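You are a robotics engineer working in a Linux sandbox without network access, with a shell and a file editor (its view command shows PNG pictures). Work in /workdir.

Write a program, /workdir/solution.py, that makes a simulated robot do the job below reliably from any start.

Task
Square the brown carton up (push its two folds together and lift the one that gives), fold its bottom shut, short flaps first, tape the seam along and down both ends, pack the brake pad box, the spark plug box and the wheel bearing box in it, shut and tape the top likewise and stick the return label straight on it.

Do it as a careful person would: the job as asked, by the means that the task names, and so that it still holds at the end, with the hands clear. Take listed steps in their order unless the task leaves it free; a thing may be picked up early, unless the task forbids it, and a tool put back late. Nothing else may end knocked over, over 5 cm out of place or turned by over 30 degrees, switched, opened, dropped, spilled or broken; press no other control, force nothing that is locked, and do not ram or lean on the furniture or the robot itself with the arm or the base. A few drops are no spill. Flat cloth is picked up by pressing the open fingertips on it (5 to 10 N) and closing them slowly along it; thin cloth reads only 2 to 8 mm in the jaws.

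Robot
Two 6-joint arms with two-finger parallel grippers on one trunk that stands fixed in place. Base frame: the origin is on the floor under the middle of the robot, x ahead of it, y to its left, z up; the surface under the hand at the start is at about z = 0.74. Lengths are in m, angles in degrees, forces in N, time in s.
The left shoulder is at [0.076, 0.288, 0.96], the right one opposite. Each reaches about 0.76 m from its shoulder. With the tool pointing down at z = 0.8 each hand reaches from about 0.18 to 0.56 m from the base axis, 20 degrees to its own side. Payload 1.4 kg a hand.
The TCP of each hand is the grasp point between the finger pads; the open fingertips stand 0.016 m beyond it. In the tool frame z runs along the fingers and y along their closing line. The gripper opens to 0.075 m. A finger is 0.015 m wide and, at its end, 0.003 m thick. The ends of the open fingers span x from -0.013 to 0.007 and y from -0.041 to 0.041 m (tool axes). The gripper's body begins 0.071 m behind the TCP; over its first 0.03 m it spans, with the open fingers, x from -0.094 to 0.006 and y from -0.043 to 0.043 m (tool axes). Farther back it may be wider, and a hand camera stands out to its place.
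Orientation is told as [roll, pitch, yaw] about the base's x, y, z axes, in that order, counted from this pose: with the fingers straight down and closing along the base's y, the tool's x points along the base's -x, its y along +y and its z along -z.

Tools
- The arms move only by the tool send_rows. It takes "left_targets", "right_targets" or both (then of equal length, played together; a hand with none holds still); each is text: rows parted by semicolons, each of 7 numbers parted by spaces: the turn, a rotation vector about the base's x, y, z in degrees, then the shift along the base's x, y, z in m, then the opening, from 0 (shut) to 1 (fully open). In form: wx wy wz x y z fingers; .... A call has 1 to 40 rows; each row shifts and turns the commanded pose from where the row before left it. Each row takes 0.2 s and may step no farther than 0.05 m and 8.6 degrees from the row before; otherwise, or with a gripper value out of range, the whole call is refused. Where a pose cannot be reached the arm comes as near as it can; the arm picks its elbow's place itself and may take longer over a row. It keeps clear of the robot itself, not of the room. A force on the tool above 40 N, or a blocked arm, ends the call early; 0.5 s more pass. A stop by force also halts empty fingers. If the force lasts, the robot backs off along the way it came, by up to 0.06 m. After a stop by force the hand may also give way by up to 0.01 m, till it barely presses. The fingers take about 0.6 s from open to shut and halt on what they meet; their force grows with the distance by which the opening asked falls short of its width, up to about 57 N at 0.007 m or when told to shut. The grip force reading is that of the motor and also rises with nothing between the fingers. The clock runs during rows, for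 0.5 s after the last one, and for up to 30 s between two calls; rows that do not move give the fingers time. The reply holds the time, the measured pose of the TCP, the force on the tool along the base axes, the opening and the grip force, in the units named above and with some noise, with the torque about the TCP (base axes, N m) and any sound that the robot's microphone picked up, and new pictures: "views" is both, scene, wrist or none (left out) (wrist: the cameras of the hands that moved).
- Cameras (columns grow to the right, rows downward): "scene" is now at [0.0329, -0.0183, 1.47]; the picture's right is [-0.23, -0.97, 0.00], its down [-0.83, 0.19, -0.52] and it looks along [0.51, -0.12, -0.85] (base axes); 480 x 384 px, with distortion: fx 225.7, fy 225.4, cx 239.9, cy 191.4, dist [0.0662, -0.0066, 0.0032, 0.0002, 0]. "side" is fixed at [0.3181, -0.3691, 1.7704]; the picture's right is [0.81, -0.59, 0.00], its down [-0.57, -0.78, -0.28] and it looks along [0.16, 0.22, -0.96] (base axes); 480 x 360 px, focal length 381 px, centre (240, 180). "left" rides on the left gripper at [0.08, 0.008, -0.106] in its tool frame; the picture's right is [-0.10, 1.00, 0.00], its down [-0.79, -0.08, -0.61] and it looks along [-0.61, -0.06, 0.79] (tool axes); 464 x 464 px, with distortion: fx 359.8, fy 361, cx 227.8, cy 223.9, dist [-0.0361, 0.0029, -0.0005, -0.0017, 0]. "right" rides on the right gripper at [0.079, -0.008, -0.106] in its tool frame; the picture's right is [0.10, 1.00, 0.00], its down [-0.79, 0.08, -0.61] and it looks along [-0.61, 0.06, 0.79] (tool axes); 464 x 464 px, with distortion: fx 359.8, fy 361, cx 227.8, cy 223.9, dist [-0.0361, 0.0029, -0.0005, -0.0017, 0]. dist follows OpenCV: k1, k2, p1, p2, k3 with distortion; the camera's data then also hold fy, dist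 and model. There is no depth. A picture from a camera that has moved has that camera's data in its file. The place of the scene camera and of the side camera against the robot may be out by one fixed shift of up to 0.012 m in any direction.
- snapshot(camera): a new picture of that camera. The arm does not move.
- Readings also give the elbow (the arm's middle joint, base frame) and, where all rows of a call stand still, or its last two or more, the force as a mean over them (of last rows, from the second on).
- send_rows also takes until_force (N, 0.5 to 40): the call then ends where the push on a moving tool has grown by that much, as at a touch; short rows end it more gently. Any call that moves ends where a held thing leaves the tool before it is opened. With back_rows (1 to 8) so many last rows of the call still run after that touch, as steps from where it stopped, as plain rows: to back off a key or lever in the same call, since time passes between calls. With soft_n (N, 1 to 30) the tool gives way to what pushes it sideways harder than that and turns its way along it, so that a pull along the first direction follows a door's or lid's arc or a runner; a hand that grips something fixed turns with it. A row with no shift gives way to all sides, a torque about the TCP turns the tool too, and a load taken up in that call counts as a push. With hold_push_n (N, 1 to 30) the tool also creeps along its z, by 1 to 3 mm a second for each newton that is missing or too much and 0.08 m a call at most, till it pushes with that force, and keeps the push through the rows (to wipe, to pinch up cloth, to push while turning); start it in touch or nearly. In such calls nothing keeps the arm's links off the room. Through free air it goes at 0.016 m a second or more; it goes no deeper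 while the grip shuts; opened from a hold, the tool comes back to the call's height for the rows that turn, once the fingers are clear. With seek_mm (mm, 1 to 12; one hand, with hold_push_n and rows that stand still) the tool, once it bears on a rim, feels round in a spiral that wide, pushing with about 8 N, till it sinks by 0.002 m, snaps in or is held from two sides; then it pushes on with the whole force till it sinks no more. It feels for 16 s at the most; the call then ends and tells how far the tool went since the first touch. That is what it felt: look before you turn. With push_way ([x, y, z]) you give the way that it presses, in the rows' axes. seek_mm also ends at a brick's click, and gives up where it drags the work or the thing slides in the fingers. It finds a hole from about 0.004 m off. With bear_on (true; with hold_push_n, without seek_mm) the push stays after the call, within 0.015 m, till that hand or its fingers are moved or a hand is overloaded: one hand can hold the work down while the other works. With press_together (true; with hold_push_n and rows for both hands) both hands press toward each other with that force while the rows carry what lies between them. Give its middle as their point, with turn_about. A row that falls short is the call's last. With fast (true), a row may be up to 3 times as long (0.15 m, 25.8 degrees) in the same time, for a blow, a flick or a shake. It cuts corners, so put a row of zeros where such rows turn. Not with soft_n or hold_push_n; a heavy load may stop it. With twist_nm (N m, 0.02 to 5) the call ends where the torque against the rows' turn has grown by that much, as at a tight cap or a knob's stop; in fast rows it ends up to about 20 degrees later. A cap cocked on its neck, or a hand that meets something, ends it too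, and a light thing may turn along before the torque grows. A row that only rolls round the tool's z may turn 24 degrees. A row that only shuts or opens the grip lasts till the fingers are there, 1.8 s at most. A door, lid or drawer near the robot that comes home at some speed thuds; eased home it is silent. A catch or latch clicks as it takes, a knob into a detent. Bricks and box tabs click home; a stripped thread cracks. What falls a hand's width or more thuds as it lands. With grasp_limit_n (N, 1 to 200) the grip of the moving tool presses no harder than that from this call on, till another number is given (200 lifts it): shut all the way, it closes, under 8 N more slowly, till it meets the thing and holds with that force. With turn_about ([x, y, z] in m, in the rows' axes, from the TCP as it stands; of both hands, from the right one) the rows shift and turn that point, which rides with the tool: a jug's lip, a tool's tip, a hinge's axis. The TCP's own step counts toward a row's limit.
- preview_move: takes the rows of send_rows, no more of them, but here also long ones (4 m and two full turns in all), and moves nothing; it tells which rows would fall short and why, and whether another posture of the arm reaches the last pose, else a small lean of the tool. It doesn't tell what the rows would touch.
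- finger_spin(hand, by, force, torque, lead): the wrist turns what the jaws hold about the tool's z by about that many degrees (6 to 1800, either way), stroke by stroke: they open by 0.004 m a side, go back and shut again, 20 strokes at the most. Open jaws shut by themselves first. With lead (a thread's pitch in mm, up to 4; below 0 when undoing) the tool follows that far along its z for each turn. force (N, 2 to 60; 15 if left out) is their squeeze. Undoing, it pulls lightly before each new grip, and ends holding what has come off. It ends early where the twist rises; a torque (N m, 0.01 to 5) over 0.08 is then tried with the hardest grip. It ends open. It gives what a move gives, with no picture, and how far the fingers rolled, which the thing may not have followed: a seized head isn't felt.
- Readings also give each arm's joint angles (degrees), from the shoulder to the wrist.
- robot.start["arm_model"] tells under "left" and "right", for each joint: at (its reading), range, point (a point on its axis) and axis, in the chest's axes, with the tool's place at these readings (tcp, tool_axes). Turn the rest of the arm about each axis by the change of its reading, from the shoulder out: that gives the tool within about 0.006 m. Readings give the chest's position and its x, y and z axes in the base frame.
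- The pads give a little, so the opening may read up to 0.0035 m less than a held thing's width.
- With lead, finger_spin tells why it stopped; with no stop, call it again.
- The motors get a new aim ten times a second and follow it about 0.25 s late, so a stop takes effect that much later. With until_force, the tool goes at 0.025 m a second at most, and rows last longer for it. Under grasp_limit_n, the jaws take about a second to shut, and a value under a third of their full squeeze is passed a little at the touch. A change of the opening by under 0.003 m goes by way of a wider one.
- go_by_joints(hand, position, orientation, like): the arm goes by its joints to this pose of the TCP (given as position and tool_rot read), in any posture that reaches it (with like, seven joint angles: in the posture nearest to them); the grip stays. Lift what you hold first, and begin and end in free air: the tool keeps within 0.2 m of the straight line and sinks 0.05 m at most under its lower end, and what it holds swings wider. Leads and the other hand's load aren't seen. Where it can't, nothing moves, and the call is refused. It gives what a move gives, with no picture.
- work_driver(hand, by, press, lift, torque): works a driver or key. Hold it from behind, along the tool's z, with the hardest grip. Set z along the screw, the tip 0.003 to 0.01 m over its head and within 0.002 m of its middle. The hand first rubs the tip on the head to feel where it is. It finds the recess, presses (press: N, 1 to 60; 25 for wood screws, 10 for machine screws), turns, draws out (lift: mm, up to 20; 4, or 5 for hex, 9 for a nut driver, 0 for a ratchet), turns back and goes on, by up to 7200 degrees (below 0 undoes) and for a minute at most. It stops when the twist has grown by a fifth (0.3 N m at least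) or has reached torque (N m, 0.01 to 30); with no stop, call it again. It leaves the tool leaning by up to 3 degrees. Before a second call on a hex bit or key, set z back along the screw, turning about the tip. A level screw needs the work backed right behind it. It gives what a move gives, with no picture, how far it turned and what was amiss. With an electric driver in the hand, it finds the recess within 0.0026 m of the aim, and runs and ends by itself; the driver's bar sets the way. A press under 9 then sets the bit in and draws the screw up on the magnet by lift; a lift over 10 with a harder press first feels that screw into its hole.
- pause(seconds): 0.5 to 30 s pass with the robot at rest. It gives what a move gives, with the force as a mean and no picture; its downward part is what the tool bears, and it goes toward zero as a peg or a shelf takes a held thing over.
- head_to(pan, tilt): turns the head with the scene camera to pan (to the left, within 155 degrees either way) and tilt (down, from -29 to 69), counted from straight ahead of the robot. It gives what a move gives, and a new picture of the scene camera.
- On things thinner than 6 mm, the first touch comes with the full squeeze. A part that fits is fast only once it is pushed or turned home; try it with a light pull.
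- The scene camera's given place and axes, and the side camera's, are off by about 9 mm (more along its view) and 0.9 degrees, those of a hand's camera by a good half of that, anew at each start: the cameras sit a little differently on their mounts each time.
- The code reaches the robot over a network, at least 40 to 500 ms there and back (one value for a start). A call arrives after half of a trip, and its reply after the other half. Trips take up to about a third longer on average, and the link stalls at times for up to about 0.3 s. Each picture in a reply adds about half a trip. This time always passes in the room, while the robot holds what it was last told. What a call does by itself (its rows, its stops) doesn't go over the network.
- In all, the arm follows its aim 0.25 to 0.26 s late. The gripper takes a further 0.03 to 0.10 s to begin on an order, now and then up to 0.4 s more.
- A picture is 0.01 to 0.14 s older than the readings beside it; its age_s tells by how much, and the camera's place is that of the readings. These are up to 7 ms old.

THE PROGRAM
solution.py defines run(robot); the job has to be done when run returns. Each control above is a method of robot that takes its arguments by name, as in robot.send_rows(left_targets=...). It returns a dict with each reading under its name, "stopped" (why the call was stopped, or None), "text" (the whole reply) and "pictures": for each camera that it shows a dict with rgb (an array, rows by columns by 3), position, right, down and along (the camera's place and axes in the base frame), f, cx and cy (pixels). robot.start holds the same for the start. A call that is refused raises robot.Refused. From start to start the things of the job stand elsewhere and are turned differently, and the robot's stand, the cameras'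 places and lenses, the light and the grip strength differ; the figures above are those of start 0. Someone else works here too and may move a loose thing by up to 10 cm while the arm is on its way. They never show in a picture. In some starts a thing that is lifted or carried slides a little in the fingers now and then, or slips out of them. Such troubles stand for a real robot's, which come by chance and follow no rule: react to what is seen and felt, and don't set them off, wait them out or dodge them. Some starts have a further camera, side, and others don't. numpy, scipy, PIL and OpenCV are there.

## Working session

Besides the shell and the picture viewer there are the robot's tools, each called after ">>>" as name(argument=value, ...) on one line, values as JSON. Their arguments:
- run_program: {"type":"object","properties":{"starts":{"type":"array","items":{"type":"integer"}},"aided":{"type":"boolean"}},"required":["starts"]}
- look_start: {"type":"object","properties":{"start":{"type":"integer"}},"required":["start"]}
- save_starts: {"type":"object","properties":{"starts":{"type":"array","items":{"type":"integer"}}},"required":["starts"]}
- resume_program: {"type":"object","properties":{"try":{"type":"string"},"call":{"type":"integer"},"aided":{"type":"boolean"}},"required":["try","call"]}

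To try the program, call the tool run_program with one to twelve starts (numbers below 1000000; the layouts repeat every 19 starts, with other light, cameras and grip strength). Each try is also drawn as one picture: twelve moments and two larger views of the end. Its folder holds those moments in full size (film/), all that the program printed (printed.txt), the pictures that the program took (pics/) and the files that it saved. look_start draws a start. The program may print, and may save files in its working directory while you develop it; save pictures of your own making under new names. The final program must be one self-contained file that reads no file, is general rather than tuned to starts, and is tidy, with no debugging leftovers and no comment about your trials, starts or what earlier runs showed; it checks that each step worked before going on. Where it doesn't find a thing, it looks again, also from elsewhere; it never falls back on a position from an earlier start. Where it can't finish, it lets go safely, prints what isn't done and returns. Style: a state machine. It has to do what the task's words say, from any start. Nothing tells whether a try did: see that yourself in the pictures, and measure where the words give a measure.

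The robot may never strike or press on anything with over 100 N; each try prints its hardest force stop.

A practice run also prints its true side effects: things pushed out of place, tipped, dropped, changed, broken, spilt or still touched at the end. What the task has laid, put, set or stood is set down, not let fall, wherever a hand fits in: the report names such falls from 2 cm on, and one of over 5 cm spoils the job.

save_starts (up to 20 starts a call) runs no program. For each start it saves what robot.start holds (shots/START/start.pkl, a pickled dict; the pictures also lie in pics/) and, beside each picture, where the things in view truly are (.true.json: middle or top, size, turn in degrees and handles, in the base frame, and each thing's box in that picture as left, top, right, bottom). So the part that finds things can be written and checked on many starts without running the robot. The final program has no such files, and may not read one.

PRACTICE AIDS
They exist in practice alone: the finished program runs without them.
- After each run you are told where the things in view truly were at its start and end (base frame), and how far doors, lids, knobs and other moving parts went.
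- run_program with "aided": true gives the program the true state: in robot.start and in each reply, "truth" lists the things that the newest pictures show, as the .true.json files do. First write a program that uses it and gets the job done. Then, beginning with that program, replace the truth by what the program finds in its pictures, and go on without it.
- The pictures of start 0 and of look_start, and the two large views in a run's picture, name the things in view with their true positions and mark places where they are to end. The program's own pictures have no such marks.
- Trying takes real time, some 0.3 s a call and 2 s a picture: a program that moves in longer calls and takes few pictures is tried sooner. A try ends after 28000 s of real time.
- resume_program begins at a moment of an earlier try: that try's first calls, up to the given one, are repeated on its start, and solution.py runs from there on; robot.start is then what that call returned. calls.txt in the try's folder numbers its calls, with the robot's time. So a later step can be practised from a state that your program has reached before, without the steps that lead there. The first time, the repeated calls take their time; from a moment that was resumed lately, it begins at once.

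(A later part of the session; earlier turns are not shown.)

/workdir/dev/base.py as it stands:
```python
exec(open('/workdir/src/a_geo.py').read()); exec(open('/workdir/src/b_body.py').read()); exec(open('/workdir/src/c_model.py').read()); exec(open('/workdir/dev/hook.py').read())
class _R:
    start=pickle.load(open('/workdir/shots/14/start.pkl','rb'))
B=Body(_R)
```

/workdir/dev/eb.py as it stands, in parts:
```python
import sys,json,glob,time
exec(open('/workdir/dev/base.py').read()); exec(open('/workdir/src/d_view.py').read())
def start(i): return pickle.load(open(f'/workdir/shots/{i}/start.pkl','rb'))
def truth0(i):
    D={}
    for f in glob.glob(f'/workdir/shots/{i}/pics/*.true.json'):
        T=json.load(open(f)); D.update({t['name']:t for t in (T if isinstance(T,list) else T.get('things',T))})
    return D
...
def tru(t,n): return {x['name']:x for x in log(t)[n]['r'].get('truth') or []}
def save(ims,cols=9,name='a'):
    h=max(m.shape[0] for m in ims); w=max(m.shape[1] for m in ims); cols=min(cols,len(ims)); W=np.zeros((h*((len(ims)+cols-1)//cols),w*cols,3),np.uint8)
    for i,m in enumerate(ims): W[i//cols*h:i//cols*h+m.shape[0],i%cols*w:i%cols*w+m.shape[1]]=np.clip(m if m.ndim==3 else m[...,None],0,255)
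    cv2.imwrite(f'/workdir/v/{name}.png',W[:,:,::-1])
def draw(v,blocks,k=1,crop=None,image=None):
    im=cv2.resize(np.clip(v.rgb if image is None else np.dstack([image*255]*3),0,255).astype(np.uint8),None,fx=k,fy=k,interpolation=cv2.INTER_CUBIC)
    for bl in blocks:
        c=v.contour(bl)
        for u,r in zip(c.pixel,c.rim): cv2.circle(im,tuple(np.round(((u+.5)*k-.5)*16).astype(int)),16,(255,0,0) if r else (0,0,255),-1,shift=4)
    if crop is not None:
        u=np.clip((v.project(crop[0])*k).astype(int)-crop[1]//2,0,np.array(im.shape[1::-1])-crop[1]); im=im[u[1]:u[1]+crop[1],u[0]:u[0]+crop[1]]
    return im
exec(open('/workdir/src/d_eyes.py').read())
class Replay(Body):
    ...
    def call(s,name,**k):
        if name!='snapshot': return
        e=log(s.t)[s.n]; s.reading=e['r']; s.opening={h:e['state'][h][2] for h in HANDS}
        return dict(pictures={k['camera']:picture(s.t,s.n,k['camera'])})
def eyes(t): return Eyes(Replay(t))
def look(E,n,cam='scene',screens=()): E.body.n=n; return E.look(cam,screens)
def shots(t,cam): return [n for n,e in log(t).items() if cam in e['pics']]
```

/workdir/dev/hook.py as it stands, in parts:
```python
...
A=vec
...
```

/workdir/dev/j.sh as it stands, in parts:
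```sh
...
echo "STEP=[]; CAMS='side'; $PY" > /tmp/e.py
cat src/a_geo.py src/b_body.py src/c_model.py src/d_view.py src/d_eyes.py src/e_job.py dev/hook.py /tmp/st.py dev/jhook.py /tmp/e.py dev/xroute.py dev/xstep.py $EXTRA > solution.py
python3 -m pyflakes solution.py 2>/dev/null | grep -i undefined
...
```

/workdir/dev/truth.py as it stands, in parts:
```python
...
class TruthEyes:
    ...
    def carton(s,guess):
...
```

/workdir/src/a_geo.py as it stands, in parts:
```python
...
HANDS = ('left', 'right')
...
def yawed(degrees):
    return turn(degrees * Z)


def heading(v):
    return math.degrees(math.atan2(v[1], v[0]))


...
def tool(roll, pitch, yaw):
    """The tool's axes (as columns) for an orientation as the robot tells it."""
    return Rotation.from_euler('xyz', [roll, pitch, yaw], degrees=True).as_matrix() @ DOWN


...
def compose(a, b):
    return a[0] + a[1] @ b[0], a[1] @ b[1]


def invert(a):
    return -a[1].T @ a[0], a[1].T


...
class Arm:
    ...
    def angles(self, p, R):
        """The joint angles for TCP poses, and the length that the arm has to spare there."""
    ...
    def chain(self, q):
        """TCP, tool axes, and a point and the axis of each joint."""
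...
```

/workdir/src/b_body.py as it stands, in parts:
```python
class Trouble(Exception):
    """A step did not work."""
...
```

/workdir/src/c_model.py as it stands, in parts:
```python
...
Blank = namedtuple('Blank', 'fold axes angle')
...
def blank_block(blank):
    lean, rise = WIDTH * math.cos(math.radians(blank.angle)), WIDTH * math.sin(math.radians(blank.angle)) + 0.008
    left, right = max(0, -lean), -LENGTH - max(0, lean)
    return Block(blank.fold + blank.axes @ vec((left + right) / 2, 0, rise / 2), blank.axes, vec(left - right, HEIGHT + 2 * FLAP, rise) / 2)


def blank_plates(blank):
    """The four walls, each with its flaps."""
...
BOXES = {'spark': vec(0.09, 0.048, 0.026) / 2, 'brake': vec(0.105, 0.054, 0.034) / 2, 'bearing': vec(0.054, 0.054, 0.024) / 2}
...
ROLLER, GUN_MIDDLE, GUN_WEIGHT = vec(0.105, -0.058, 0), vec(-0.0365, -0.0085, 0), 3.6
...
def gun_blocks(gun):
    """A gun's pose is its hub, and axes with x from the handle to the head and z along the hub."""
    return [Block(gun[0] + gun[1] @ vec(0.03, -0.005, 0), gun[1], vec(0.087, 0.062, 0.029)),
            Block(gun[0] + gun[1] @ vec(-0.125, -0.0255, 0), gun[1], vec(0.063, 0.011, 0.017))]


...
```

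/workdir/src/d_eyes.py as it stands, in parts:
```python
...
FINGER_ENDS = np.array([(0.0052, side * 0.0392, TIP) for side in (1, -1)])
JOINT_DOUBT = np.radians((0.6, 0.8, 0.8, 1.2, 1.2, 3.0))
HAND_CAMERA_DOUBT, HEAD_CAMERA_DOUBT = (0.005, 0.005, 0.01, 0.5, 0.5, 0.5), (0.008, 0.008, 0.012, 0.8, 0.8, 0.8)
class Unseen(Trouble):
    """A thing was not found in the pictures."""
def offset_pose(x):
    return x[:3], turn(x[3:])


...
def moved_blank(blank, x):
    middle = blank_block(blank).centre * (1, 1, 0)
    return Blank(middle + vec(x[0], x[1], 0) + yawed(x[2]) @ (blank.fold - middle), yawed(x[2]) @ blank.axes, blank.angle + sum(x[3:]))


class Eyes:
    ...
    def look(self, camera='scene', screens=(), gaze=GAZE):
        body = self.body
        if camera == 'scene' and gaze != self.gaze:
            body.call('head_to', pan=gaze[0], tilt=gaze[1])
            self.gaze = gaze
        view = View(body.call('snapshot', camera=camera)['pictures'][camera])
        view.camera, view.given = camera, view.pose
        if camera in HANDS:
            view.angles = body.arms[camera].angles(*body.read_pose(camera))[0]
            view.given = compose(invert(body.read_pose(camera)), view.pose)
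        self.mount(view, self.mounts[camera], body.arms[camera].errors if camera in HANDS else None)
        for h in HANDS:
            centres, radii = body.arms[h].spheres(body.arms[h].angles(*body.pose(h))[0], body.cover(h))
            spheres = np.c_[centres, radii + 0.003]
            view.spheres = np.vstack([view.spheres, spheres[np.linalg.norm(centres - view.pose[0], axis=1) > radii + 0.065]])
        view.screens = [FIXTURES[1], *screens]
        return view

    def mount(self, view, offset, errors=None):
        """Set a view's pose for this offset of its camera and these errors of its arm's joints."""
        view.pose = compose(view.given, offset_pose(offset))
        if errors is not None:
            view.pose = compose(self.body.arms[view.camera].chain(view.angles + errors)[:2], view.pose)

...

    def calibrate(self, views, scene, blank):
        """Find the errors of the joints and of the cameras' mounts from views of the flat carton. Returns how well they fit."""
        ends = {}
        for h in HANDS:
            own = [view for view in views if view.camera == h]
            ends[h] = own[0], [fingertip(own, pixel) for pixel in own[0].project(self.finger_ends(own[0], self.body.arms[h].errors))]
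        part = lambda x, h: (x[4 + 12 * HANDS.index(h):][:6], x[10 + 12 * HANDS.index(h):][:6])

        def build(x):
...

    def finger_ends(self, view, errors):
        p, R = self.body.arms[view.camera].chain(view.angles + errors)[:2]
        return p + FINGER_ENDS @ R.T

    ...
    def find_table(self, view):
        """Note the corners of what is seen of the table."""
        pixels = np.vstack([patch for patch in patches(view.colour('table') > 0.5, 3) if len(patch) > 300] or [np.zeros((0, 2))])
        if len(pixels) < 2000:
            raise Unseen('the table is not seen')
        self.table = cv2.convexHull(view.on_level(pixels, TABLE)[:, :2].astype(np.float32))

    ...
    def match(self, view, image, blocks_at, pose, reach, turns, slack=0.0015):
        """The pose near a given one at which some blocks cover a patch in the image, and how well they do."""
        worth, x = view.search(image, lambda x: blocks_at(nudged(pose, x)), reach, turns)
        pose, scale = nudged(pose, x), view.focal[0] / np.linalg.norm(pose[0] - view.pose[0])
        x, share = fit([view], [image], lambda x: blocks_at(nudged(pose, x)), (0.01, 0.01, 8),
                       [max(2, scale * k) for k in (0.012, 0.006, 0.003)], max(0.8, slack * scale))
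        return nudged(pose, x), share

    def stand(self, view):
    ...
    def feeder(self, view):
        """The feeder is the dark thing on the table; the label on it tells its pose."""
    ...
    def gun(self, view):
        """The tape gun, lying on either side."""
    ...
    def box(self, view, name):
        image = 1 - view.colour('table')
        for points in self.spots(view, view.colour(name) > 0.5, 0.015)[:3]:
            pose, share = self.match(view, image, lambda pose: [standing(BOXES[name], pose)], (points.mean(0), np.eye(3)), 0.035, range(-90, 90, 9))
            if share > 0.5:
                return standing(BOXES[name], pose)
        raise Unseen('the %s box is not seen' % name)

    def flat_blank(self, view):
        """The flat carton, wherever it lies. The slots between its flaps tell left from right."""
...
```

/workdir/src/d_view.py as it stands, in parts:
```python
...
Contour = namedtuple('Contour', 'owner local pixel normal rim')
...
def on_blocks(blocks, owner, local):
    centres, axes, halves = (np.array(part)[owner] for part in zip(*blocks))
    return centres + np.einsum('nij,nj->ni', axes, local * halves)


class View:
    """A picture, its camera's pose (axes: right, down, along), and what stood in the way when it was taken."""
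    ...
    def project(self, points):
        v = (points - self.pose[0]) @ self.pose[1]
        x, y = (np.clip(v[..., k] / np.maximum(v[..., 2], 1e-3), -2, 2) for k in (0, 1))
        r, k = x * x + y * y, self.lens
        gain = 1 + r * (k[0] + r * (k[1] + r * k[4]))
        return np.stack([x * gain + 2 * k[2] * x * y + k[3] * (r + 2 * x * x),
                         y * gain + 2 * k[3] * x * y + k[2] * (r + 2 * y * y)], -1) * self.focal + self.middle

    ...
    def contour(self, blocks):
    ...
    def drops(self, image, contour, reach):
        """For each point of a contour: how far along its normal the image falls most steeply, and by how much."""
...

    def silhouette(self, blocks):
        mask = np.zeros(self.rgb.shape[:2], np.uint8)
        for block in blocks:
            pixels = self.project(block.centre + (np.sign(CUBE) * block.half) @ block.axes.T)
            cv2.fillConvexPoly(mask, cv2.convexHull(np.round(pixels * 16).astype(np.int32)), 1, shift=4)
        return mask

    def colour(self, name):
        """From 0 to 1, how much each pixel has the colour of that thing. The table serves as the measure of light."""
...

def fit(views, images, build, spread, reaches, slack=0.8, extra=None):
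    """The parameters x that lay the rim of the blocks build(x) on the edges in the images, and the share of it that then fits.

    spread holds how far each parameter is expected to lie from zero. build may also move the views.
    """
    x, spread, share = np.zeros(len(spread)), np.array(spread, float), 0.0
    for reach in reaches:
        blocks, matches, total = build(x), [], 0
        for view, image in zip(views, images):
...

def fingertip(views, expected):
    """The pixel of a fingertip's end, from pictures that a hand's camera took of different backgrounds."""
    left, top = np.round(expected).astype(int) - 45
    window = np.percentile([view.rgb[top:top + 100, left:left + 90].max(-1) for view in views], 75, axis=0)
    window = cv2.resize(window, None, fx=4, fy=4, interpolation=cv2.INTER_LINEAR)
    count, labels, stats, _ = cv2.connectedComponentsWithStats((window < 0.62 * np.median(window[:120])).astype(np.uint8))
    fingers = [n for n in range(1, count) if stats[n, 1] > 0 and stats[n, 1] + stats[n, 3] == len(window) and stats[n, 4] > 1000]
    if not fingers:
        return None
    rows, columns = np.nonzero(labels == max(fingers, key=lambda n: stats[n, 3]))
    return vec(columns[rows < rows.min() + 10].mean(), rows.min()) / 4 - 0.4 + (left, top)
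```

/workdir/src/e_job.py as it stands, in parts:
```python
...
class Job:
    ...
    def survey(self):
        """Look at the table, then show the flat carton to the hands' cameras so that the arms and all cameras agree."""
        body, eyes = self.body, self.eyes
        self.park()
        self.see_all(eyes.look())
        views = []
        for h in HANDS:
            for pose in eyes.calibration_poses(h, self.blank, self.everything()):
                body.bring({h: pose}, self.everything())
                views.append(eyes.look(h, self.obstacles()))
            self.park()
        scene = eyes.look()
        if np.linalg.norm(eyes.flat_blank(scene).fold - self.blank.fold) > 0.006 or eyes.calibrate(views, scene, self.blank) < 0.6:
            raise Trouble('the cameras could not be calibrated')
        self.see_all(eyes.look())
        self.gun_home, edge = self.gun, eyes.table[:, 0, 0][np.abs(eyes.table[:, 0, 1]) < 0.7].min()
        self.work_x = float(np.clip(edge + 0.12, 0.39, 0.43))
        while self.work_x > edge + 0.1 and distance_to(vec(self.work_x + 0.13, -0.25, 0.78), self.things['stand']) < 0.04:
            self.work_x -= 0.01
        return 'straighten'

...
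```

>>> run_program(starts=[0,7,11,16], aided=true)

```text
start 0: the program ran to its end; ended at 75 s after 41 calls; force stops 0; side effects: none; picture: runs/076_start0/film.png
truly, at the start (base frame, m): brown carton middle [0.495, -0.277, 0.742], turned -108.0 degrees; brake pad box middle [0.385, -0.037, 0.757], turned -60.0 degrees; brown carton inside top [0.453, -0.263, 0.828], turned -108.0 degrees; spark plug box middle [0.503, 0.131, 0.753], turned -38.0 degrees; wheel bearing box middle [0.38, 0.076, 0.752], turned 166.0 degrees; return label middle [0.585, -0.01, 0.815], turned -90.0 degrees; brown carton front bottom flap middle [0.406, -0.248, 0.742], turned to 0.0 degrees (shut 90.0, open 0.0); brown carton left bottom flap middle [0.421, -0.215, 0.749], turned to 0.0 degrees (shut 90.0, open 0.0); brown carton back bottom flap middle [0.353, -0.409, 0.752], turned to 0.0 degrees (shut 90.0, open 0.0); brown carton left wall middle [0.506, -0.244, 0.749], turned to 2.0 degrees (shut 90.0, open 0.0); brown carton back wall middle [0.442, -0.438, 0.752], turned to 178.0 degrees (shut 90.0, open 0.0); label feeder middle [0.611, -0.01, 0.777], turned -90.0 degrees; brown carton left top flap middle [0.591, -0.272, 0.749], turned to 0.0 degrees (shut 90.0, open 0.0); brown carton front top flap middle [0.584, -0.307, 0.742], turned to 0.0 degrees (shut 90.0, open 0.0); brown carton back top flap middle [0.531, -0.468, 0.752], turned to 0.0 degrees (shut 90.0, open 0.0)
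truly, at the end (base frame, m): brown carton middle [0.495, -0.277, 0.742], turned -108.0 degrees; brake pad box middle [0.385, -0.037, 0.757], turned -60.0 degrees; brown carton inside top [0.453, -0.263, 0.828], turned -108.0 degrees; spark plug box middle [0.503, 0.131, 0.753], turned -38.0 degrees; wheel bearing box middle [0.38, 0.076, 0.752], turned 166.0 degrees; return label middle [0.585, -0.01, 0.815], turned -90.0 degrees; brown carton right bottom flap middle [0.345, -0.443, 0.745], turned to -0.0 degrees (shut 90.0, open 0.0); brown carton back bottom flap middle [0.353, -0.409, 0.752], turned to 0.0 degrees (shut 90.0, open 0.0); brown carton back wall middle [0.442, -0.438, 0.752], turned to 178.0 degrees (shut 90.0, open 0.0); red tape gun middle [0.484, -0.681, 0.769], turned 10.0 degrees
truly, parts that move: brown carton front bottom flap turns from 90 (shut) to 0 (open) degrees: 0 at the start, 0 to 0 on the way, 0 at the end; brown carton left bottom flap turns from 90 (shut) to 0 (open) degrees: 0 at the start, 0 to 0 on the way, 0 at the end; brown carton back bottom flap turns from 90 (shut) to 0 (open) degrees: 0 at the start, 0 to 0 on the way, 0 at the end; brown carton left wall turns from 90 (shut) to 0 (open) degrees: 2 at the start, 2 to 2 on the way, 2 at the end; brown carton back wall turns from 90 (shut) to 0 (open) degrees: 178 at the start, 178 to 178 on the way, 178 at the end; brown carton left top flap turns from 90 (shut) to 0 (open) degrees: 0 at the start, 0 to 0 on the way, 0 at the end; brown carton front top flap turns from 90 (shut) to 0 (open) degrees: 0 at the start, 0 to 0 on the way, 0 at the end; brown carton back top flap turns from 90 (shut) to 0 (open) degrees: 0 at the start, 0 to 0 on the way, 0 at the end
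## 0 survey
   calibrated 0.83 0.95 [[True, True], [True, True]] [-0.007  0.003 -2.954  0.284] ('s', array([ 0.2, -2. ,  2.2, -0. ,  0.1,  2. ]), False) ('l', array([-5.1, -3.3, 12.8, -0.2,  0.7,  0.1]), array([-0.5,  0.8,  0.9, -1.3, -1.7, -2.7])) ('r', array([-2.8,  3.9, -3.4,  0.2,  0.7, -0.1]), array([-0.2,  0.5,  0.6,  2.5, -1.9,  0.7]))
   vs|feeder [ -9 -12] -1|spark [ -5 -11] -0|brake [-4 -8] 5|bearing [-4 -7] -1|gun [-20  -4] 5|blank [-13  -9] -1
## 41 straighten

start 7: the program ran to its end; ended at 79 s after 40 calls; force stops 0; side effects: none; picture: runs/076_start7/film.png
truly, at the start (base frame, m): brown carton middle [0.422, -0.237, 0.742], turned -1.0 degrees; brake pad box middle [0.333, 0.076, 0.757], turned -160.0 degrees; brown carton inside top [0.421, -0.282, 0.828], turned -1.0 degrees; spark plug box middle [0.406, -0.046, 0.753], turned -172.0 degrees; wheel bearing box middle [0.523, 0.172, 0.752], turned -165.0 degrees; return label middle [0.578, -0.013, 0.815], turned -103.0 degrees; brown carton left wall middle [0.387, -0.236, 0.749], turned to 2.0 degrees (shut 90.0, open 0.0); brown carton left bottom flap middle [0.385, -0.326, 0.749], turned to 0.0 degrees (shut 90.0, open 0.0); brown carton front bottom flap middle [0.42, -0.331, 0.742], turned to 0.0 degrees (shut 90.0, open 0.0); brown carton left top flap middle [0.389, -0.147, 0.749], turned to 0.0 degrees (shut 90.0, open 0.0); brown carton front top flap middle [0.424, -0.143, 0.742], turned to 0.0 degrees (shut 90.0, open 0.0); brown carton back wall middle [0.592, -0.241, 0.752], turned to 178.0 degrees (shut 90.0, open 0.0); brown carton back bottom flap middle [0.59, -0.335, 0.752], turned to 0.0 degrees (shut 90.0, open 0.0); brown carton back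 top flap middle [0.594, -0.147, 0.752], turned to 0.0 degrees (shut 90.0, open 0.0); red tape gun middle [0.484, -0.561, 0.769], turned -15.0 degrees; label feeder middle [0.603, -0.019, 0.777], turned -103.0 degrees
truly, at the end (base frame, m): brown carton middle [0.422, -0.237, 0.742], turned -1.0 degrees; brake pad box middle [0.333, 0.076, 0.757], turned -160.0 degrees; brown carton inside top [0.421, -0.282, 0.828], turned -1.0 degrees; spark plug box middle [0.406, -0.046, 0.753], turned -172.0 degrees; wheel bearing box middle [0.523, 0.172, 0.752], turned -165.0 degrees; return label middle [0.578, -0.013, 0.815], turned -103.0 degrees; brown carton left bottom flap middle [0.385, -0.326, 0.749], turned to 0.0 degrees (shut 90.0, open 0.0); red tape gun middle [0.484, -0.561, 0.769], turned -15.0 degrees; brown carton front bottom flap middle [0.42, -0.331, 0.742], turned to 0.0 degrees (shut 90.0, open 0.0)
truly, parts that move: brown carton left wall turns from 90 (shut) to 0 (open) degrees: 2 at the start, 2 to 2 on the way, 2 at the end; brown carton left bottom flap turns from 90 (shut) to 0 (open) degrees: 0 at the start, 0 to 0 on the way, 0 at the end; brown carton front bottom flap turns from 90 (shut) to 0 (open) degrees: 0 at the start, 0 to 0 on the way, 0 at the end; brown carton left top flap turns from 90 (shut) to 0 (open) degrees: 0 at the start, 0 to 0 on the way, 0 at the end; brown carton front top flap turns from 90 (shut) to 0 (open) degrees: 0 at the start, 0 to 0 on the way, 0 at the end; brown carton back wall turns from 90 (shut) to 0 (open) degrees: 178 at the start, 178 to 178 on the way, 178 at the end; brown carton back bottom flap turns from 90 (shut) to 0 (open) degrees: 0 at the start, 0 to 0 on the way, 0 at the end; brown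 carton back top flap turns from 90 (shut) to 0 (open) degrees: 0 at the start, 0 to 0 on the way, 0 at the end
## 0 survey
   calibrated 0.95 1.0 [[True, True], [True, True]] [-0.009  0.025  0.429  0.297] ('s', array([-3.4,  6.7,  6.2, -0.5, -1. ,  0.2]), False) ('l', array([-0.2,  4.5, -1. ,  0. ,  0.5,  0.1]), array([ 0.5,  1. ,  0.1,  1.3,  1.9, -1.4])) ('r', array([-1.8, -7.1, -1.6,  0. ,  0.2, -0.4]), array([ 0.5, -0.1,  0.2, -2.1,  1.1,  0.5]))
   vs|feeder [2 7] 2|spark [1 4] 5|brake [3 3] 2|bearing [-1  4] -0|gun [ 6 14] 1|blank [6 6] 0
## 40 straighten

start 11: the program ran to its end; ended at 85 s after 40 calls; force stops 0; side effects: none; picture: runs/076_start11/film.png
truly, at the start (base frame, m): brown carton middle [0.372, -0.117, 0.742], turned -89.0 degrees; brake pad box middle [0.197, 0.098, 0.757], turned -157.0 degrees; brown carton inside top [0.328, -0.117, 0.828], turned -89.0 degrees; spark plug box middle [0.346, 0.095, 0.753], turned -60.0 degrees; wheel bearing box middle [0.341, 0.212, 0.752], turned 74.0 degrees; return label middle [0.494, 0.134, 0.815], turned -94.0 degrees; brown carton left bottom flap middle [0.282, -0.083, 0.749], turned to 0.0 degrees (shut 90.0, open 0.0); brown carton front bottom flap middle [0.278, -0.118, 0.742], turned to 0.0 degrees (shut 90.0, open 0.0); brown carton left wall middle [0.372, -0.081, 0.749], turned to 2.0 degrees (shut 90.0, open 0.0); brown carton left top flap middle [0.462, -0.08, 0.749], turned to 0.0 degrees (shut 90.0, open 0.0); brown carton front top flap middle [0.466, -0.115, 0.742], turned to 0.0 degrees (shut 90.0, open 0.0); brown carton back bottom flap middle [0.282, -0.288, 0.752], turned to 0.0 degrees (shut 90.0, open 0.0); brown carton back wall middle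 [0.375, -0.286, 0.752], turned to 178.0 degrees (shut 90.0, open 0.0); label feeder middle [0.519, 0.132, 0.777], turned -94.0 degrees; brown carton back top flap middle [0.469, -0.285, 0.752], turned to 0.0 degrees (shut 90.0, open 0.0); leaflet middle [0.646, -0.281, 0.873], turned -88.0 degrees
truly, at the end (base frame, m): brown carton middle [0.372, -0.117, 0.742], turned -89.0 degrees; brake pad box middle [0.197, 0.098, 0.757], turned -157.0 degrees; brown carton inside top [0.328, -0.117, 0.828], turned -89.0 degrees; spark plug box middle [0.346, 0.095, 0.753], turned -60.0 degrees; wheel bearing box middle [0.341, 0.212, 0.752], turned 74.0 degrees; return label middle [0.494, 0.134, 0.815], turned -94.0 degrees; red tape gun middle [0.338, -0.494, 0.769], turned 15.0 degrees; brown carton right bottom flap middle [0.286, -0.323, 0.745], turned to -0.0 degrees (shut 90.0, open 0.0); brown carton back bottom flap middle [0.282, -0.288, 0.752], turned to 0.0 degrees (shut 90.0, open 0.0); brown carton back wall middle [0.375, -0.286, 0.752], turned to 178.0 degrees (shut 90.0, open 0.0)
truly, parts that move: brown carton left bottom flap turns from 90 (shut) to 0 (open) degrees: 0 at the start, 0 to 0 on the way, 0 at the end; brown carton front bottom flap turns from 90 (shut) to 0 (open) degrees: 0 at the start, 0 to 0 on the way, 0 at the end; brown carton left wall turns from 90 (shut) to 0 (open) degrees: 2 at the start, 2 to 2 on the way, 2 at the end; brown carton left top flap turns from 90 (shut) to 0 (open) degrees: 0 at the start, 0 to 0 on the way, 0 at the end; brown carton front top flap turns from 90 (shut) to 0 (open) degrees: 0 at the start, 0 to 0 on the way, 0 at the end; brown carton back bottom flap turns from 90 (shut) to 0 (open) degrees: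 0 at the start, 0 to 0 on the way, 0 at the end; brown carton back wall turns from 90 (shut) to 0 (open) degrees: 178 at the start, 178 to 178 on the way, 178 at the end; brown carton back top flap turns from 90 (shut) to 0 (open) degrees: 0 at the start, 0 to 0 on the way, 0 at the end
## 0 survey
   calibrated 0.97 1.0 [[True, True], [True, True]] [-0.017 -0.021 -0.207  0.682] ('s', array([ 6. ,  1.2, -1.2, -0.6,  1.2, -0.2]), False) ('l', array([-2.8, -1.5, -8.3, -0.1,  0.5, -0. ]), array([ 1.3,  1. ,  0.4,  0.2, -2.2, -0.9])) ('r', array([ 1.8,  2.9, -6.5, -0.3,  0.2,  0. ]), array([ 0.5,  0.1,  0.7, -0.8, -1.6, -4.5]))
   vs|stand [-4  0] 2|feeder [-4 -5] -0|spark [-2 -4] -2|brake [-1 -5] 2|bearing [-2 -6] -0|gun [0 2] 5|blank [-2 -3] 1
## 40 straighten

start 16: the program ran to its end; ended at 75 s after 40 calls; force stops 0; side effects: none; picture: runs/076_start16/film.png
truly, at the start (base frame, m): brown carton middle [0.298, -0.129, 0.742], turned -89.0 degrees; brake pad box middle [0.262, 0.127, 0.757], turned -100.0 degrees; brown carton inside top [0.254, -0.13, 0.828], turned -89.0 degrees; spark plug box middle [0.351, 0.101, 0.753], turned -76.0 degrees; wheel bearing box middle [0.3, 0.265, 0.752], turned 106.0 degrees; return label middle [0.392, 0.258, 0.815], turned -91.0 degrees; label feeder middle [0.418, 0.257, 0.777], turned -91.0 degrees; brown carton left wall middle [0.298, -0.094, 0.749], turned to 2.0 degrees (shut 90.0, open 0.0); brown carton left top flap middle [0.388, -0.092, 0.749], turned to 0.0 degrees (shut 90.0, open 0.0); brown carton front top flap middle [0.392, -0.127, 0.742], turned to 0.0 degrees (shut 90.0, open 0.0); brown carton left bottom flap middle [0.208, -0.096, 0.749], turned to 0.0 degrees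 (shut 90.0, open 0.0); brown carton front bottom flap middle [0.205, -0.131, 0.742], turned to 0.0 degrees (shut 90.0, open 0.0); brown carton back wall middle [0.302, -0.299, 0.752], turned to 178.0 degrees (shut 90.0, open 0.0); brown carton back top flap middle [0.396, -0.297, 0.752], turned to 0.0 degrees (shut 90.0, open 0.0); brown carton back bottom flap middle [0.208, -0.301, 0.752], turned to 0.0 degrees (shut 90.0, open 0.0); leaflet middle [0.687, -0.126, 0.873], turned -100.0 degrees
truly, at the end (base frame, m): brown carton middle [0.298, -0.129, 0.742], turned -89.0 degrees; brake pad box middle [0.262, 0.127, 0.757], turned -100.0 degrees; brown carton inside top [0.254, -0.13, 0.828], turned -89.0 degrees; spark plug box middle [0.351, 0.101, 0.753], turned -76.0 degrees; wheel bearing box middle [0.3, 0.265, 0.752], turned 106.0 degrees; return label middle [0.392, 0.258, 0.815], turned -91.0 degrees; brown carton back bottom flap middle [0.208, -0.301, 0.752], turned to 0.0 degrees (shut 90.0, open 0.0); brown carton back wall middle [0.302, -0.299, 0.752], turned to 178.0 degrees (shut 90.0, open 0.0); brown carton back top flap middle [0.396, -0.297, 0.752], turned to 0.0 degrees (shut 90.0, open 0.0); red tape gun middle [0.494, -0.519, 0.769], turned 14.0 degrees; label feeder middle [0.418, 0.257, 0.777], turned -91.0 degrees
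truly, parts that move: brown carton left wall turns from 90 (shut) to 0 (open) degrees: 2 at the start, 2 to 2 on the way, 2 at the end; brown carton left top flap turns from 90 (shut) to 0 (open) degrees: 0 at the start, 0 to 0 on the way, 0 at the end; brown carton front top flap turns from 90 (shut) to 0 (open) degrees: 0 at the start, 0 to 0 on the way, 0 at the end; brown carton left bottom flap turns from 90 (shut) to 0 (open) degrees: 0 at the start, 0 to 0 on the way, 0 at the end; brown carton front bottom flap turns from 90 (shut) to 0 (open) degrees: 0 at the start, 0 to 0 on the way, 0 at the end; brown carton back wall turns from 90 (shut) to 0 (open) degrees: 178 at the start, 178 to 178 on the way, 178 at the end; brown carton back top flap turns from 90 (shut) to 0 (open) degrees: 0 at the start, 0 to 0 on the way, 0 at the end; brown carton back bottom flap turns from 90 (shut) to 0 (open) degrees: 0 at the start, 0 to 0 on the way, 0 at the end
## 0 survey
   calibrated 0.97 1.0 [[True, True], [True, True]] [-0.014  0.002 -0.636  0.651] ('s', array([ 2.3,  4.3, 11.6, -0.5,  0. ,  0.2]), False) ('l', array([-4.3,  2.2, -9. , -0.2,  0.1, -0.4]), array([1. , 0.2, 1.3, 2. , 1.1, 3.1])) ('r', array([-1. ,  2.7, -4.6, -0.1,  0.6, -0.2]), array([-0.5,  0.5,  0.2,  1. ,  1.4,  0.9]))
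   vs|stand [-11   2] -0|feeder [-6  5] 0|spark [-8  3] 4|brake [-5  6] -2|bearing [-5  6] -0|gun [-8  5] 4|blank [-4  2] 1
## 40 straighten
```

```bash
cd /workdir && cat > dev/cal3.py <<'E'
exec(open('/workdir/dev/eb.py').read())
def true_blank(T):
    c=T['brown carton']; ax=yawed(c['yaw']+180); f=A(*c['centre'])+0.12*ax[:,0]; f[2]=0.74; return Blank(f,ax,0.5)
def load(t):
    E=eyes(t); S=shots(t,'scene'); v=look(E,S[1]); E.find_table(v); b=E.flat_blank(v)
    bl=[E.stand(v),E.feeder(v)]+[E.box(v,n) for n in BOXES]+gun_blocks(E.gun(v))
    views=[look(E,n,h,bl) for h in HANDS for n in shots(t,h) if n<S[2]]
    return E,views,look(E,S[2]),b
E
cat > /tmp/y.py <<'E'
exec(open('/workdir/dev/cal3.py').read())
t='076_start0'; E,views,scene,b=load(t); t0=time.time(); E.calibrate(views,scene,b); print(time.time()-t0)
b2=E.flat_blank(scene)
save([cv2.resize(draw(v,[blank_plates(b2)]),None,fx=.5,fy=.5,interpolation=cv2.INTER_AREA) for v in views],8)
E
python3 /tmp/y.py | cut -c1-200
```

```text
   calibrated 0.83 0.95 [[True, True], [True, True]] [-0.007  0.003 -2.954  0.284] ('s', array([ 0.2, -2. ,  2.2, -0. ,  0.1,  2. ]), False) ('l', array([-5.1, -3.3, 12.8, -0.2,  0.7,  0.1]), array([-
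4.497607707977295
```

View /workdir/v/a.png

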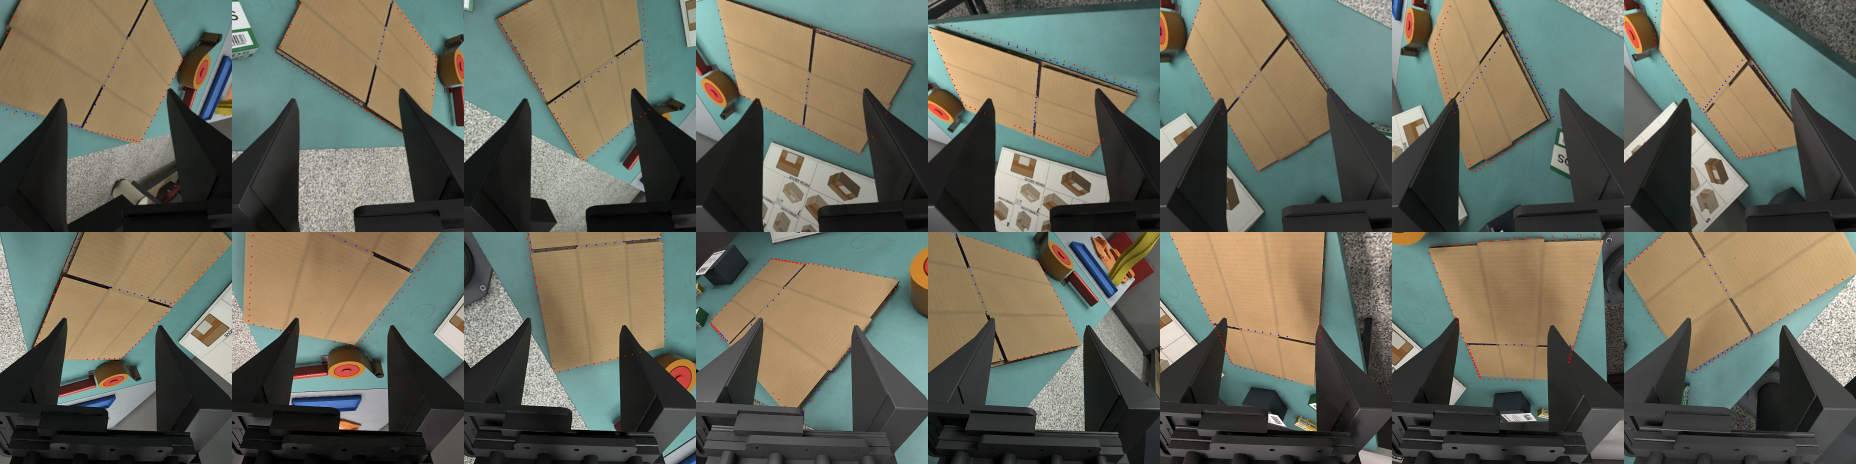

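```bash
cd /workdir && cat >> dev/cal3.py <<'E'
def matches(t):
    E,views,scene,b=load(t); T={**truth0(int(t.split('start')[1])%19),**tru(t,shots(t,'scene')[1])}; tb=true_blank(T); pl=blank_plates(tb); M=[]
    L=log(t)
    for v,n in zip(views,[n for h in HANDS for n in shots(t,h)]):
        im=v.colour('card'); p0=v.pose; 
        def build(x): v.pose=compose(p0,offset_pose(x)); return pl
        x,sh=fit([v],[im],build,[.015]*3+[3]*3,(70,45,25,12,6,3),1.0); build(x)
        c=v.contour(pl); c=Contour(*(p[c.rim] for p in c)); o,f=v.drops(im,c,3); k=(f>0.2)&(abs(o)<2.5)
        v.M=(on_blocks(pl,c.owner,c.local)[k],(c.pixel+o[:,None]*c.normal)[k],c.normal[k]); v.sh=sh; v.pose=p0
        h=v.camera; arm=E.body.arms[h]; aim=L[n]['state'][h]; v.cmd=arm.angles(np.array(aim[0]),tool(*aim[1]))[0]; v.ft=np.r_[L[n]['r'][h+'_ft_force'],L[n]['r'][h+'_ft_torque']]
        v.prev=arm.angles(np.array(L[n-2]['r'][h+'_position']),tool(*L[n-2]['r'][h+'_tool_rot']))[0]
    ends={h:(own[0],[fingertip(own,px) for px in own[0].project(E.finger_ends(own[0],np.zeros(6)))]) for h in HANDS for own in [[v for v in views if v.camera==h]]}
    for v in views: v.rgb=None
    return views,ends,tb
E
cat > /tmp/y.py <<'E'
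exec(open('/workdir/dev/cal3.py').read())
D={t:matches(t) for t in ['076_start%d'%s for s in (0,7,11,16)]}
pickle.dump({t:([v.__dict__ for v in d[0]],{h:e[1] for h,e in d[1].items()},tuple(d[2])) for t,d in D.items()},open('/tmp/cal.pkl','wb'))
for t,d in D.items(): print(t,[(round(v.sh,1),len(v.M[0])) for v in d[0]])
E
python3 /tmp/y.py 2>&1| sed 's/np.float64//g' | cut -c1-300
cat > /tmp/z.py <<'E'
exec(open('/workdir/dev/cal3.py').read())
D=pickle.load(open('/tmp/cal.pkl','rb'))
def gravity(arm,q):
    p,R,P,Ax=arm.chain(q); m=[((P[1]+P[2])/2,1.2,1),((P[2]+P[3])/2,1.0,2),((P[3]+P[4])/2,0.45,3),(P[4],0.4,4),(p+R@A(-0.04,0,-0.11),0.7,5),(p+R@A(0.08,0,-0.11),0.1,5)]
    return np.array([sum(np.cross(Ax[j],c-P[j])@(-9.8*k*Z) for c,k,l in m if l>=j) for j in range(6)])
for t,(V,ends,tb) in D.items():
  for h in HANDS:
    arm=B.arms[h]; vs=[]
    for d in V:
        if d['camera']==h and d['sh']>0.6: v=View.__new__(View); v.__dict__=d; vs.append(v); v.g=gravity(arm,v.angles)
    out=[]
    for name in ('off','sag','grav-lash','move-lash','lag-lash','sag+g','sag+lag','sag+move'):
        def res(x,raw=False):
            r=[]
            for v in vs:
                e=x[6:12].copy()
                if 'sag' in name: e+=x[12:18]*v.g/A(1,8,5,1,0.7,0.2)
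                if name in('grav-lash','sag+g'): e+=x[18:24]*np.tanh(v.g/0.05)
                if 'move' in name: e+=x[18:24]*np.sign(v.angles-v.prev)
                if 'lag' in name: e+=x[18:24]*np.tanh((v.cmd-v.angles)/0.005)
                tp=arm.chain(v.angles+e)[:2]; v.pose=compose(tp,compose(v.given,offset_pose(x[:6])))
                r.append(((v.project(v.M[0])-v.M[1])*v.M[2]).sum(1))
            f=(v.project(tp[0]+FINGER_ENDS@tp[1].T)-np.array(ends[h])).ravel(); r=np.concatenate(r)
            return r if raw else np.r_[r/8,f/1.5,x/sp]
        sp=np.r_[HAND_CAMERA_DOUBT,JOINT_DOUBT,[0.01]*12]
        x=least_squares(res,np.zeros(24),x_scale=sp,max_nfev=10).x; out.append('%s %.1f'%(name,res(x,True).std()))
        if name=='sag+g': xs=x
    print(t,h,len(vs),*out,sep=' | '); print('      ',np.degrees(xs[6:]).round(1))
E
python3 /tmp/z.py
```

```text
076_start0 [((1.0), 45), ((0.9), 46), ((1.0), 62), ((1.0), 66), ((1.0), 76), ((0.8), 54), ((0.8), 49), ((0.9), 66), ((0.9), 48), ((1.0), 45), ((0.9), 42), ((0.8), 76), ((0.9), 43), ((0.9), 41), ((0.8), 76), ((1.0), 45)]
076_start7 [((0.7), 46), ((0.5), 34), ((1.0), 42), ((0.9), 47), ((1.0), 55), ((0.9), 67), ((0.9), 27), ((1.0), 34), ((0.8), 63), ((0.8), 68), ((0.9), 43), ((0.8), 70), ((1.0), 43), ((1.0), 36), ((0.9), 44), ((1.0), 48)]
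076_start11 [((0.9), 55), ((0.8), 44), ((0.8), 47), ((0.9), 63), ((1.0), 29), ((0.7), 24), ((0.8), 53), ((0.9), 26), ((1.0), 55), ((1.0), 35), ((1.0), 35), ((0.9), 32), ((1.0), 52), ((1.0), 76), ((1.0), 42), ((0.9), 67)]
076_start16 [((0.8), 68), ((0.9), 84), ((0.9), 49), ((0.8), 59), ((0.9), 38), ((0.7), 22), ((0.8), 25), ((0.9), 60), ((1.0), 42), ((0.8), 73), ((1.0), 43), ((1.0), 27), ((0.9), 38), ((0.9), 43), ((0.9), 80), ((0.9), 38)]
076_start0 | left | 8 | off 5.1 | sag 4.6 | grav-lash 5.1 | move-lash 3.2 | lag-lash 3.2 | sag+g 4.5 | sag+lag 2.9 | sag+move 2.7
       [ 0.1  1.4  1.4 -1.2 -0.8 -2.1 -0.  -0.7 -1.  -0.8  1.2 -0.  -0.   0.7  0.7 -0.3 -0.3  0.4]
076_start0 | right | 8 | off 4.2 | sag 3.1 | grav-lash 4.1 | move-lash 3.1 | lag-lash 3.1 | sag+g 3.1 | sag+lag 2.8 | sag+move 2.8
       [ 1.7  1.1 -0.4  2.1 -2.   1.1 -0.  -1.5  0.4 -0.6 -1.1  0.1  0.   0.6 -0.2 -0.2 -0.2  0.2]
076_start7 | left | 7 | off 3.4 | sag 3.3 | grav-lash 3.4 | move-lash 3.3 | lag-lash 3.4 | sag+g 3.3 | sag+lag 3.4 | sag+move 3.2
       [-0.1  1.1  0.   0.6  1.8 -1.1 -0.  -0.3 -0.3  0.4  0.1 -0.1 -0.   0.6  0.   0.1 -0.4 -0.2]
076_start7 | right | 8 | off 2.4 | sag 1.9 | grav-lash 2.2 | move-lash 1.9 | lag-lash 2.0 | sag+g 1.9 | sag+lag 1.7 | sag+move 1.7
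       [-0.2 -0.7  0.7 -2.4  1.1  0.8  0.   0.7  0.3  0.2  0.6  0.1  0.  -0.4  0.3 -0.  -0.1  0.3]
076_start11 | left | 8 | off 2.1 | sag 1.8 | grav-lash 1.8 | move-lash 1.6 | lag-lash 1.6 | sag+g 1.7 | sag+lag 1.6 | sag+move 1.6
       [ 1.2  1.  -0.3  0.3 -2.  -1.1 -0.  -0.1  0.1  0.3  0.4 -0.   0.   0.5 -0.2  0.4  0.4 -0. ]
076_start11 | right | 8 | off 1.4 | sag 1.2 | grav-lash 1.3 | move-lash 1.2 | lag-lash 1.2 | sag+g 1.2 | sag+lag 1.2 | sag+move 1.2
       [ 0.7  0.2  0.2 -0.6 -1.6 -4.9  0.  -0.2  0.1  0.4  0.  -0.1 -0.   0.1  0.1 -0.1  0.  -0.2]
076_start16 | left | 8 | off 2.0 | sag 1.8 | grav-lash 1.9 | move-lash 1.9 | lag-lash 1.9 | sag+g 1.8 | sag+lag 1.7 | sag+move 1.6
       [ 1.2  0.3  0.4  1.6  1.2  3.1  0.  -0.1  0.5  0.3 -0.3 -0.  -0.   0.1  0.2  0.1 -0.1 -0. ]
076_start16 | right | 8 | off 2.1 | sag 1.9 | grav-lash 1.9 | move-lash 1.6 | lag-lash 1.6 | sag+g 1.8 | sag+lag 1.6 | sag+move 1.5
       [-1.1  0.2  0.   0.9  1.5  1.6 -0.  -0.  -0.  -0.  -0.7 -0.2  0.   0.1  0.   0.1  0.1 -0.3]
```

```bash
cd /workdir && python3 - <<'E'
s=open('src/d_view.py').read()
a=s.index("    def silhouette(")
s=s[:a]+'''    def edges(self, image, blocks, reach):
        """The rim of the blocks, moved onto the edges that lie within reach of it in the image, and how many points it had."""
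        contour = self.contour(blocks)
        contour = Contour(*(part[contour.rim] for part in contour))
        if not len(contour.rim):
            return contour, 0
        offset, fall = self.drops(image, contour, reach)
        found = contour._replace(pixel=contour.pixel + offset[:, None] * contour.normal)
        return Contour(*(part[fall > 0.2] for part in found)), len(fall)

    def misses(self, blocks, edges):
        """By how many pixels the blocks miss these edges."""
        return ((self.project(on_blocks(blocks, edges.owner, edges.local)) - edges.pixel) * edges.normal).sum(1)

'''+s[a:]
a=s.index("def fit("); b=s.index("def fingertip(")
s=s[:a]+'''def softened(misses, tolerance):
    """Residuals that count less and less beyond the tolerance."""
    return np.sign(misses) * np.sqrt(np.log1p((misses / tolerance) ** 2))


def fit(view, image, build, spread, reaches, slack=0.8):
    """The parameters x that lay the rim of the blocks build(x) on the edges in the image, and the share of it that then fits.

    spread holds how far each parameter is expected to lie from zero. build may also move the view.
    """
    x, spread = np.zeros(len(spread)), np.array(spread, float)
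    for reach in reaches:
        edges, total = view.edges(image, build(x), reach)
        if len(edges.rim) < 10:
            return x * 0, 0.0
        x = least_squares(lambda x: np.r_[softened(view.misses(build(x), edges), max(slack, reach / 4)) / 2, x / spread],
                          x, x_scale=spread, max_nfev=8, ftol=1e-3).x
    return x, (np.abs(view.misses(build(x), edges)) < 2 * slack).sum() / total


'''+s[b:]
open('src/d_view.py','w').write(s)
s=open('src/d_eyes.py').read()
a=s.index("    def calibrate("); b=s.index("    def finger_ends(")
s=s[:a]+'''    def place_view(self, view, plates, spread, reaches):
        """Move a view's camera till the flat carton fits. Returns the offset of the camera, and the share that fits."""
        pose = view.pose

        def build(x):
            view.pose = compose(pose, offset_pose(x))
            return plates

        x, share = fit(view, view.colour('card'), build, spread, reaches, 1.0)
        build(x)
        return x, share

    def calibrate(self, views, scene, blank):
        """Find the errors of the joints and of the cameras' mounts from views of the flat carton.

        Each arm has six numbers for its camera, six for its joints' errors and six for their play.
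        """
        plates = blank_plates(blank)
        views = [view for view in views if self.place_view(view, plates, [0.015] * 3 + [3] * 3, (70, 45, 25, 12, 6, 3))[1] > 0.6]
        edges, ends = [view.edges(view.colour('card'), plates, 3)[0] for view in views], []
        for h in HANDS:
            own = [view for view in views if view.camera == h]
            if len(own) < 5:
                raise Unseen('the %s camera does not see the flat carton' % h)
            self.mount(own[0], self.mounts[h], np.zeros(6))
            ends += [(own[0], k, fingertip(own, pixel)) for k, pixel in enumerate(own[0].project(self.finger_ends(own[0], np.zeros(6))))]
        spread = np.r_[0.02, 0.02, 2, 0.5, 2 * [*HAND_CAMERA_DOUBT, *JOINT_DOUBT, *JOINT_PLAY]]

        def residuals(x):
            parts, errors = dict(zip(HANDS, x[4:].reshape(2, 3, 6))), {}
            for view in views:
                offset, error, play = parts[view.camera]
                errors[view] = error + play * view.drive
                self.mount(view, offset, errors[view])
            plates = blank_plates(moved_blank(blank, x[:4]))
            return np.concatenate([softened(view.misses(plates, found), 8) for view, found in zip(views, edges)] + [x / spread]
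                                  + [(view.project(self.finger_ends(view, errors[view])[k]) - pixel) / 1.5 for view, k, pixel in ends if pixel is not None])

        x = least_squares(residuals, 0 * spread, x_scale=spread, max_nfev=15, ftol=1e-3).x
        for h, (offset, error, _) in zip(HANDS, x[4:].reshape(2, 3, 6)):
            self.mounts[h] = offset
            self.body.calibrate(h, error)
        self.mount(scene, np.zeros(6))
        self.mounts['scene'], share = self.place_view(scene, blank_plates(moved_blank(blank, x[:4])), HEAD_CAMERA_DOUBT, (10, 5, 2))
        print('   calibrated', len(views), round(share, 2), (8 * residuals(x)[:-48].std()).round(1), sum(e[2] is None for e in ends), x[:4].round(3), *[str((self.mounts[h] * [1e3, 1e3, 1e3, 1, 1, 1]).round(1)) for h in self.mounts], *[np.degrees(self.body.arms[h].errors).round(1) for h in HANDS])  # DEV
        if share < 0.6:
            raise Unseen('the cameras do not agree')

'''+s[b:]
s=s.replace("JOINT_DOUBT = np.radians((0.6, 0.8, 0.8, 1.2, 1.2, 3.0))","JOINT_DOUBT, JOINT_PLAY = np.radians((0.7, 0.8, 0.8, 1.5, 1.5, 3.0)), np.radians([0.25] * 6)")
s=s.replace("""            view.given = compose(invert(body.read""","""            view.drive = np.tanh((body.arms[camera].angles(*body.aim[camera])[0] - body.arms[camera].errors - view.angles) / 0.005)
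            view.given = compose(invert(body.read""")
s=s.replace("fit([view], [image], lambda","fit(view, image, lambda")
open('src/d_eyes.py','w').write(s)
s=open('src/e_job.py').read()
s=s.replace(""" > 0.006 or eyes.calibrate(views, scene, self.blank) < 0.6:
            raise Trouble('the cameras could not be calibrated')
""",""" > 0.006:
            raise Trouble('the flat carton was moved')
        eyes.calibrate(views, scene, self.blank)
""")
open('src/e_job.py','w').write(s)
s=open('dev/eb.py').read()
s=s.replace("s.opening={h:e['state'][h][2] for h in HANDS}","s.opening={h:e['state'][h][2] for h in HANDS}; s.aim={h:(np.array(e['state'][h][0]),tool(*e['state'][h][1])) for h in HANDS}")
open('dev/eb.py','w').write(s)
E
cat > /tmp/y.py <<'E'
exec(open('/workdir/dev/cal3.py').read())
for s in (0,7,11,16):
    t='076_start%d'%s; E,views,scene,b=load(t); t0=time.time(); E.calibrate(views,scene,b); T={**truth0(s),**tru(t,3),**tru(t,shots(t,'scene')[-1])}
    b2=E.flat_blank(scene); tb=true_blank(T); g=E.gun(scene); print(round(time.time()-t0,1),blank_block(b2).centre-blank_block(tb).centre,heading(b2.axes[:,0])-heading(tb.axes[:,0]), 'gun',g[0]+g[1]@GUN_MIDDLE-T['red tape gun']['centre'],heading(g[1][:,0])-T['red tape gun']['yaw'])
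E
python3 /tmp/y.py | cut -c1-260
```

```text
   calibrated 16 1.0 2.6 0 [-0.007  0.001 -2.407  0.521] [ 0.9 -1.2  2.5 -0.1  0.1  1.4] [-4.5 -2.5 12.4  0.1  0.5 -0. ] [-3.2  4.2 -3.5  0.3  0.9 -0.1] [-1.3  0.6  0.4 -0.7 -0.7 -1.9] [-0.   0.5 -0.1  2.9 -2.1  1.1]
4.2 [-0.0137 -0.0108 -0.0007] -0.1297112470684425 gun [-0.0162 -0.0071  0.    ] 5.444159770426776
   calibrated 16 1.0 1.4 0 [-0.009  0.027  0.668  0.257] [-4.4  6.   5.5 -0.6 -1.1  0.1] [-0.3  4.3 -0.6 -0.1  0.5  0.2] [-1.8 -7.1 -1.6  0.   0.2 -0.5] [ 0.7  0.9  0.   1.6  1.8 -1.5] [ 0.8  0.   0.2 -2.2  1.   0.6]
4.2 [ 0.0065  0.0082 -0.0007] 0.5547753909649202 gun [0.0077 0.0158 0.    ] 1.5153964085283942
   calibrated 15 1.0 1.4 0 [-0.016 -0.019 -0.657  0.728] [ 5.5  1.3 -1.9 -0.5  1.1  0.1] [-2.5 -1.2 -8.   0.1  0.4 -0.1] [ 1.6  3.  -6.8 -0.3  0.3  0. ] [ 1.5  0.9  0.2  0.6 -2.2 -1.5] [ 0.5  0.3  0.2 -0.5 -1.6 -4.8]
4.7 [-0.0001 -0.0013 -0.0007] 0.5154956384836424 gun [-0.0012  0.004   0.    ] 4.8498320324301964
   calibrated 16 1.0 1.5 0 [-0.014  0.001 -0.625  0.796] [ 2.4  4.2 10.8 -0.5  0.1  0.1] [-4.6  2.3 -8.9 -0.2  0.2 -0.4] [-1.2  2.5 -3.9 -0.2  0.6 -0.2] [1.1 0.3 0.9 2.4 0.9 3.2] [-0.6  0.2  0.2  1.1  1.5  1.1]
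3.9 [-0.0031  0.0007 -0.0007] 0.7345928408147699 gun [-0.0084  0.0038  0.    ] 4.445234022827865
```

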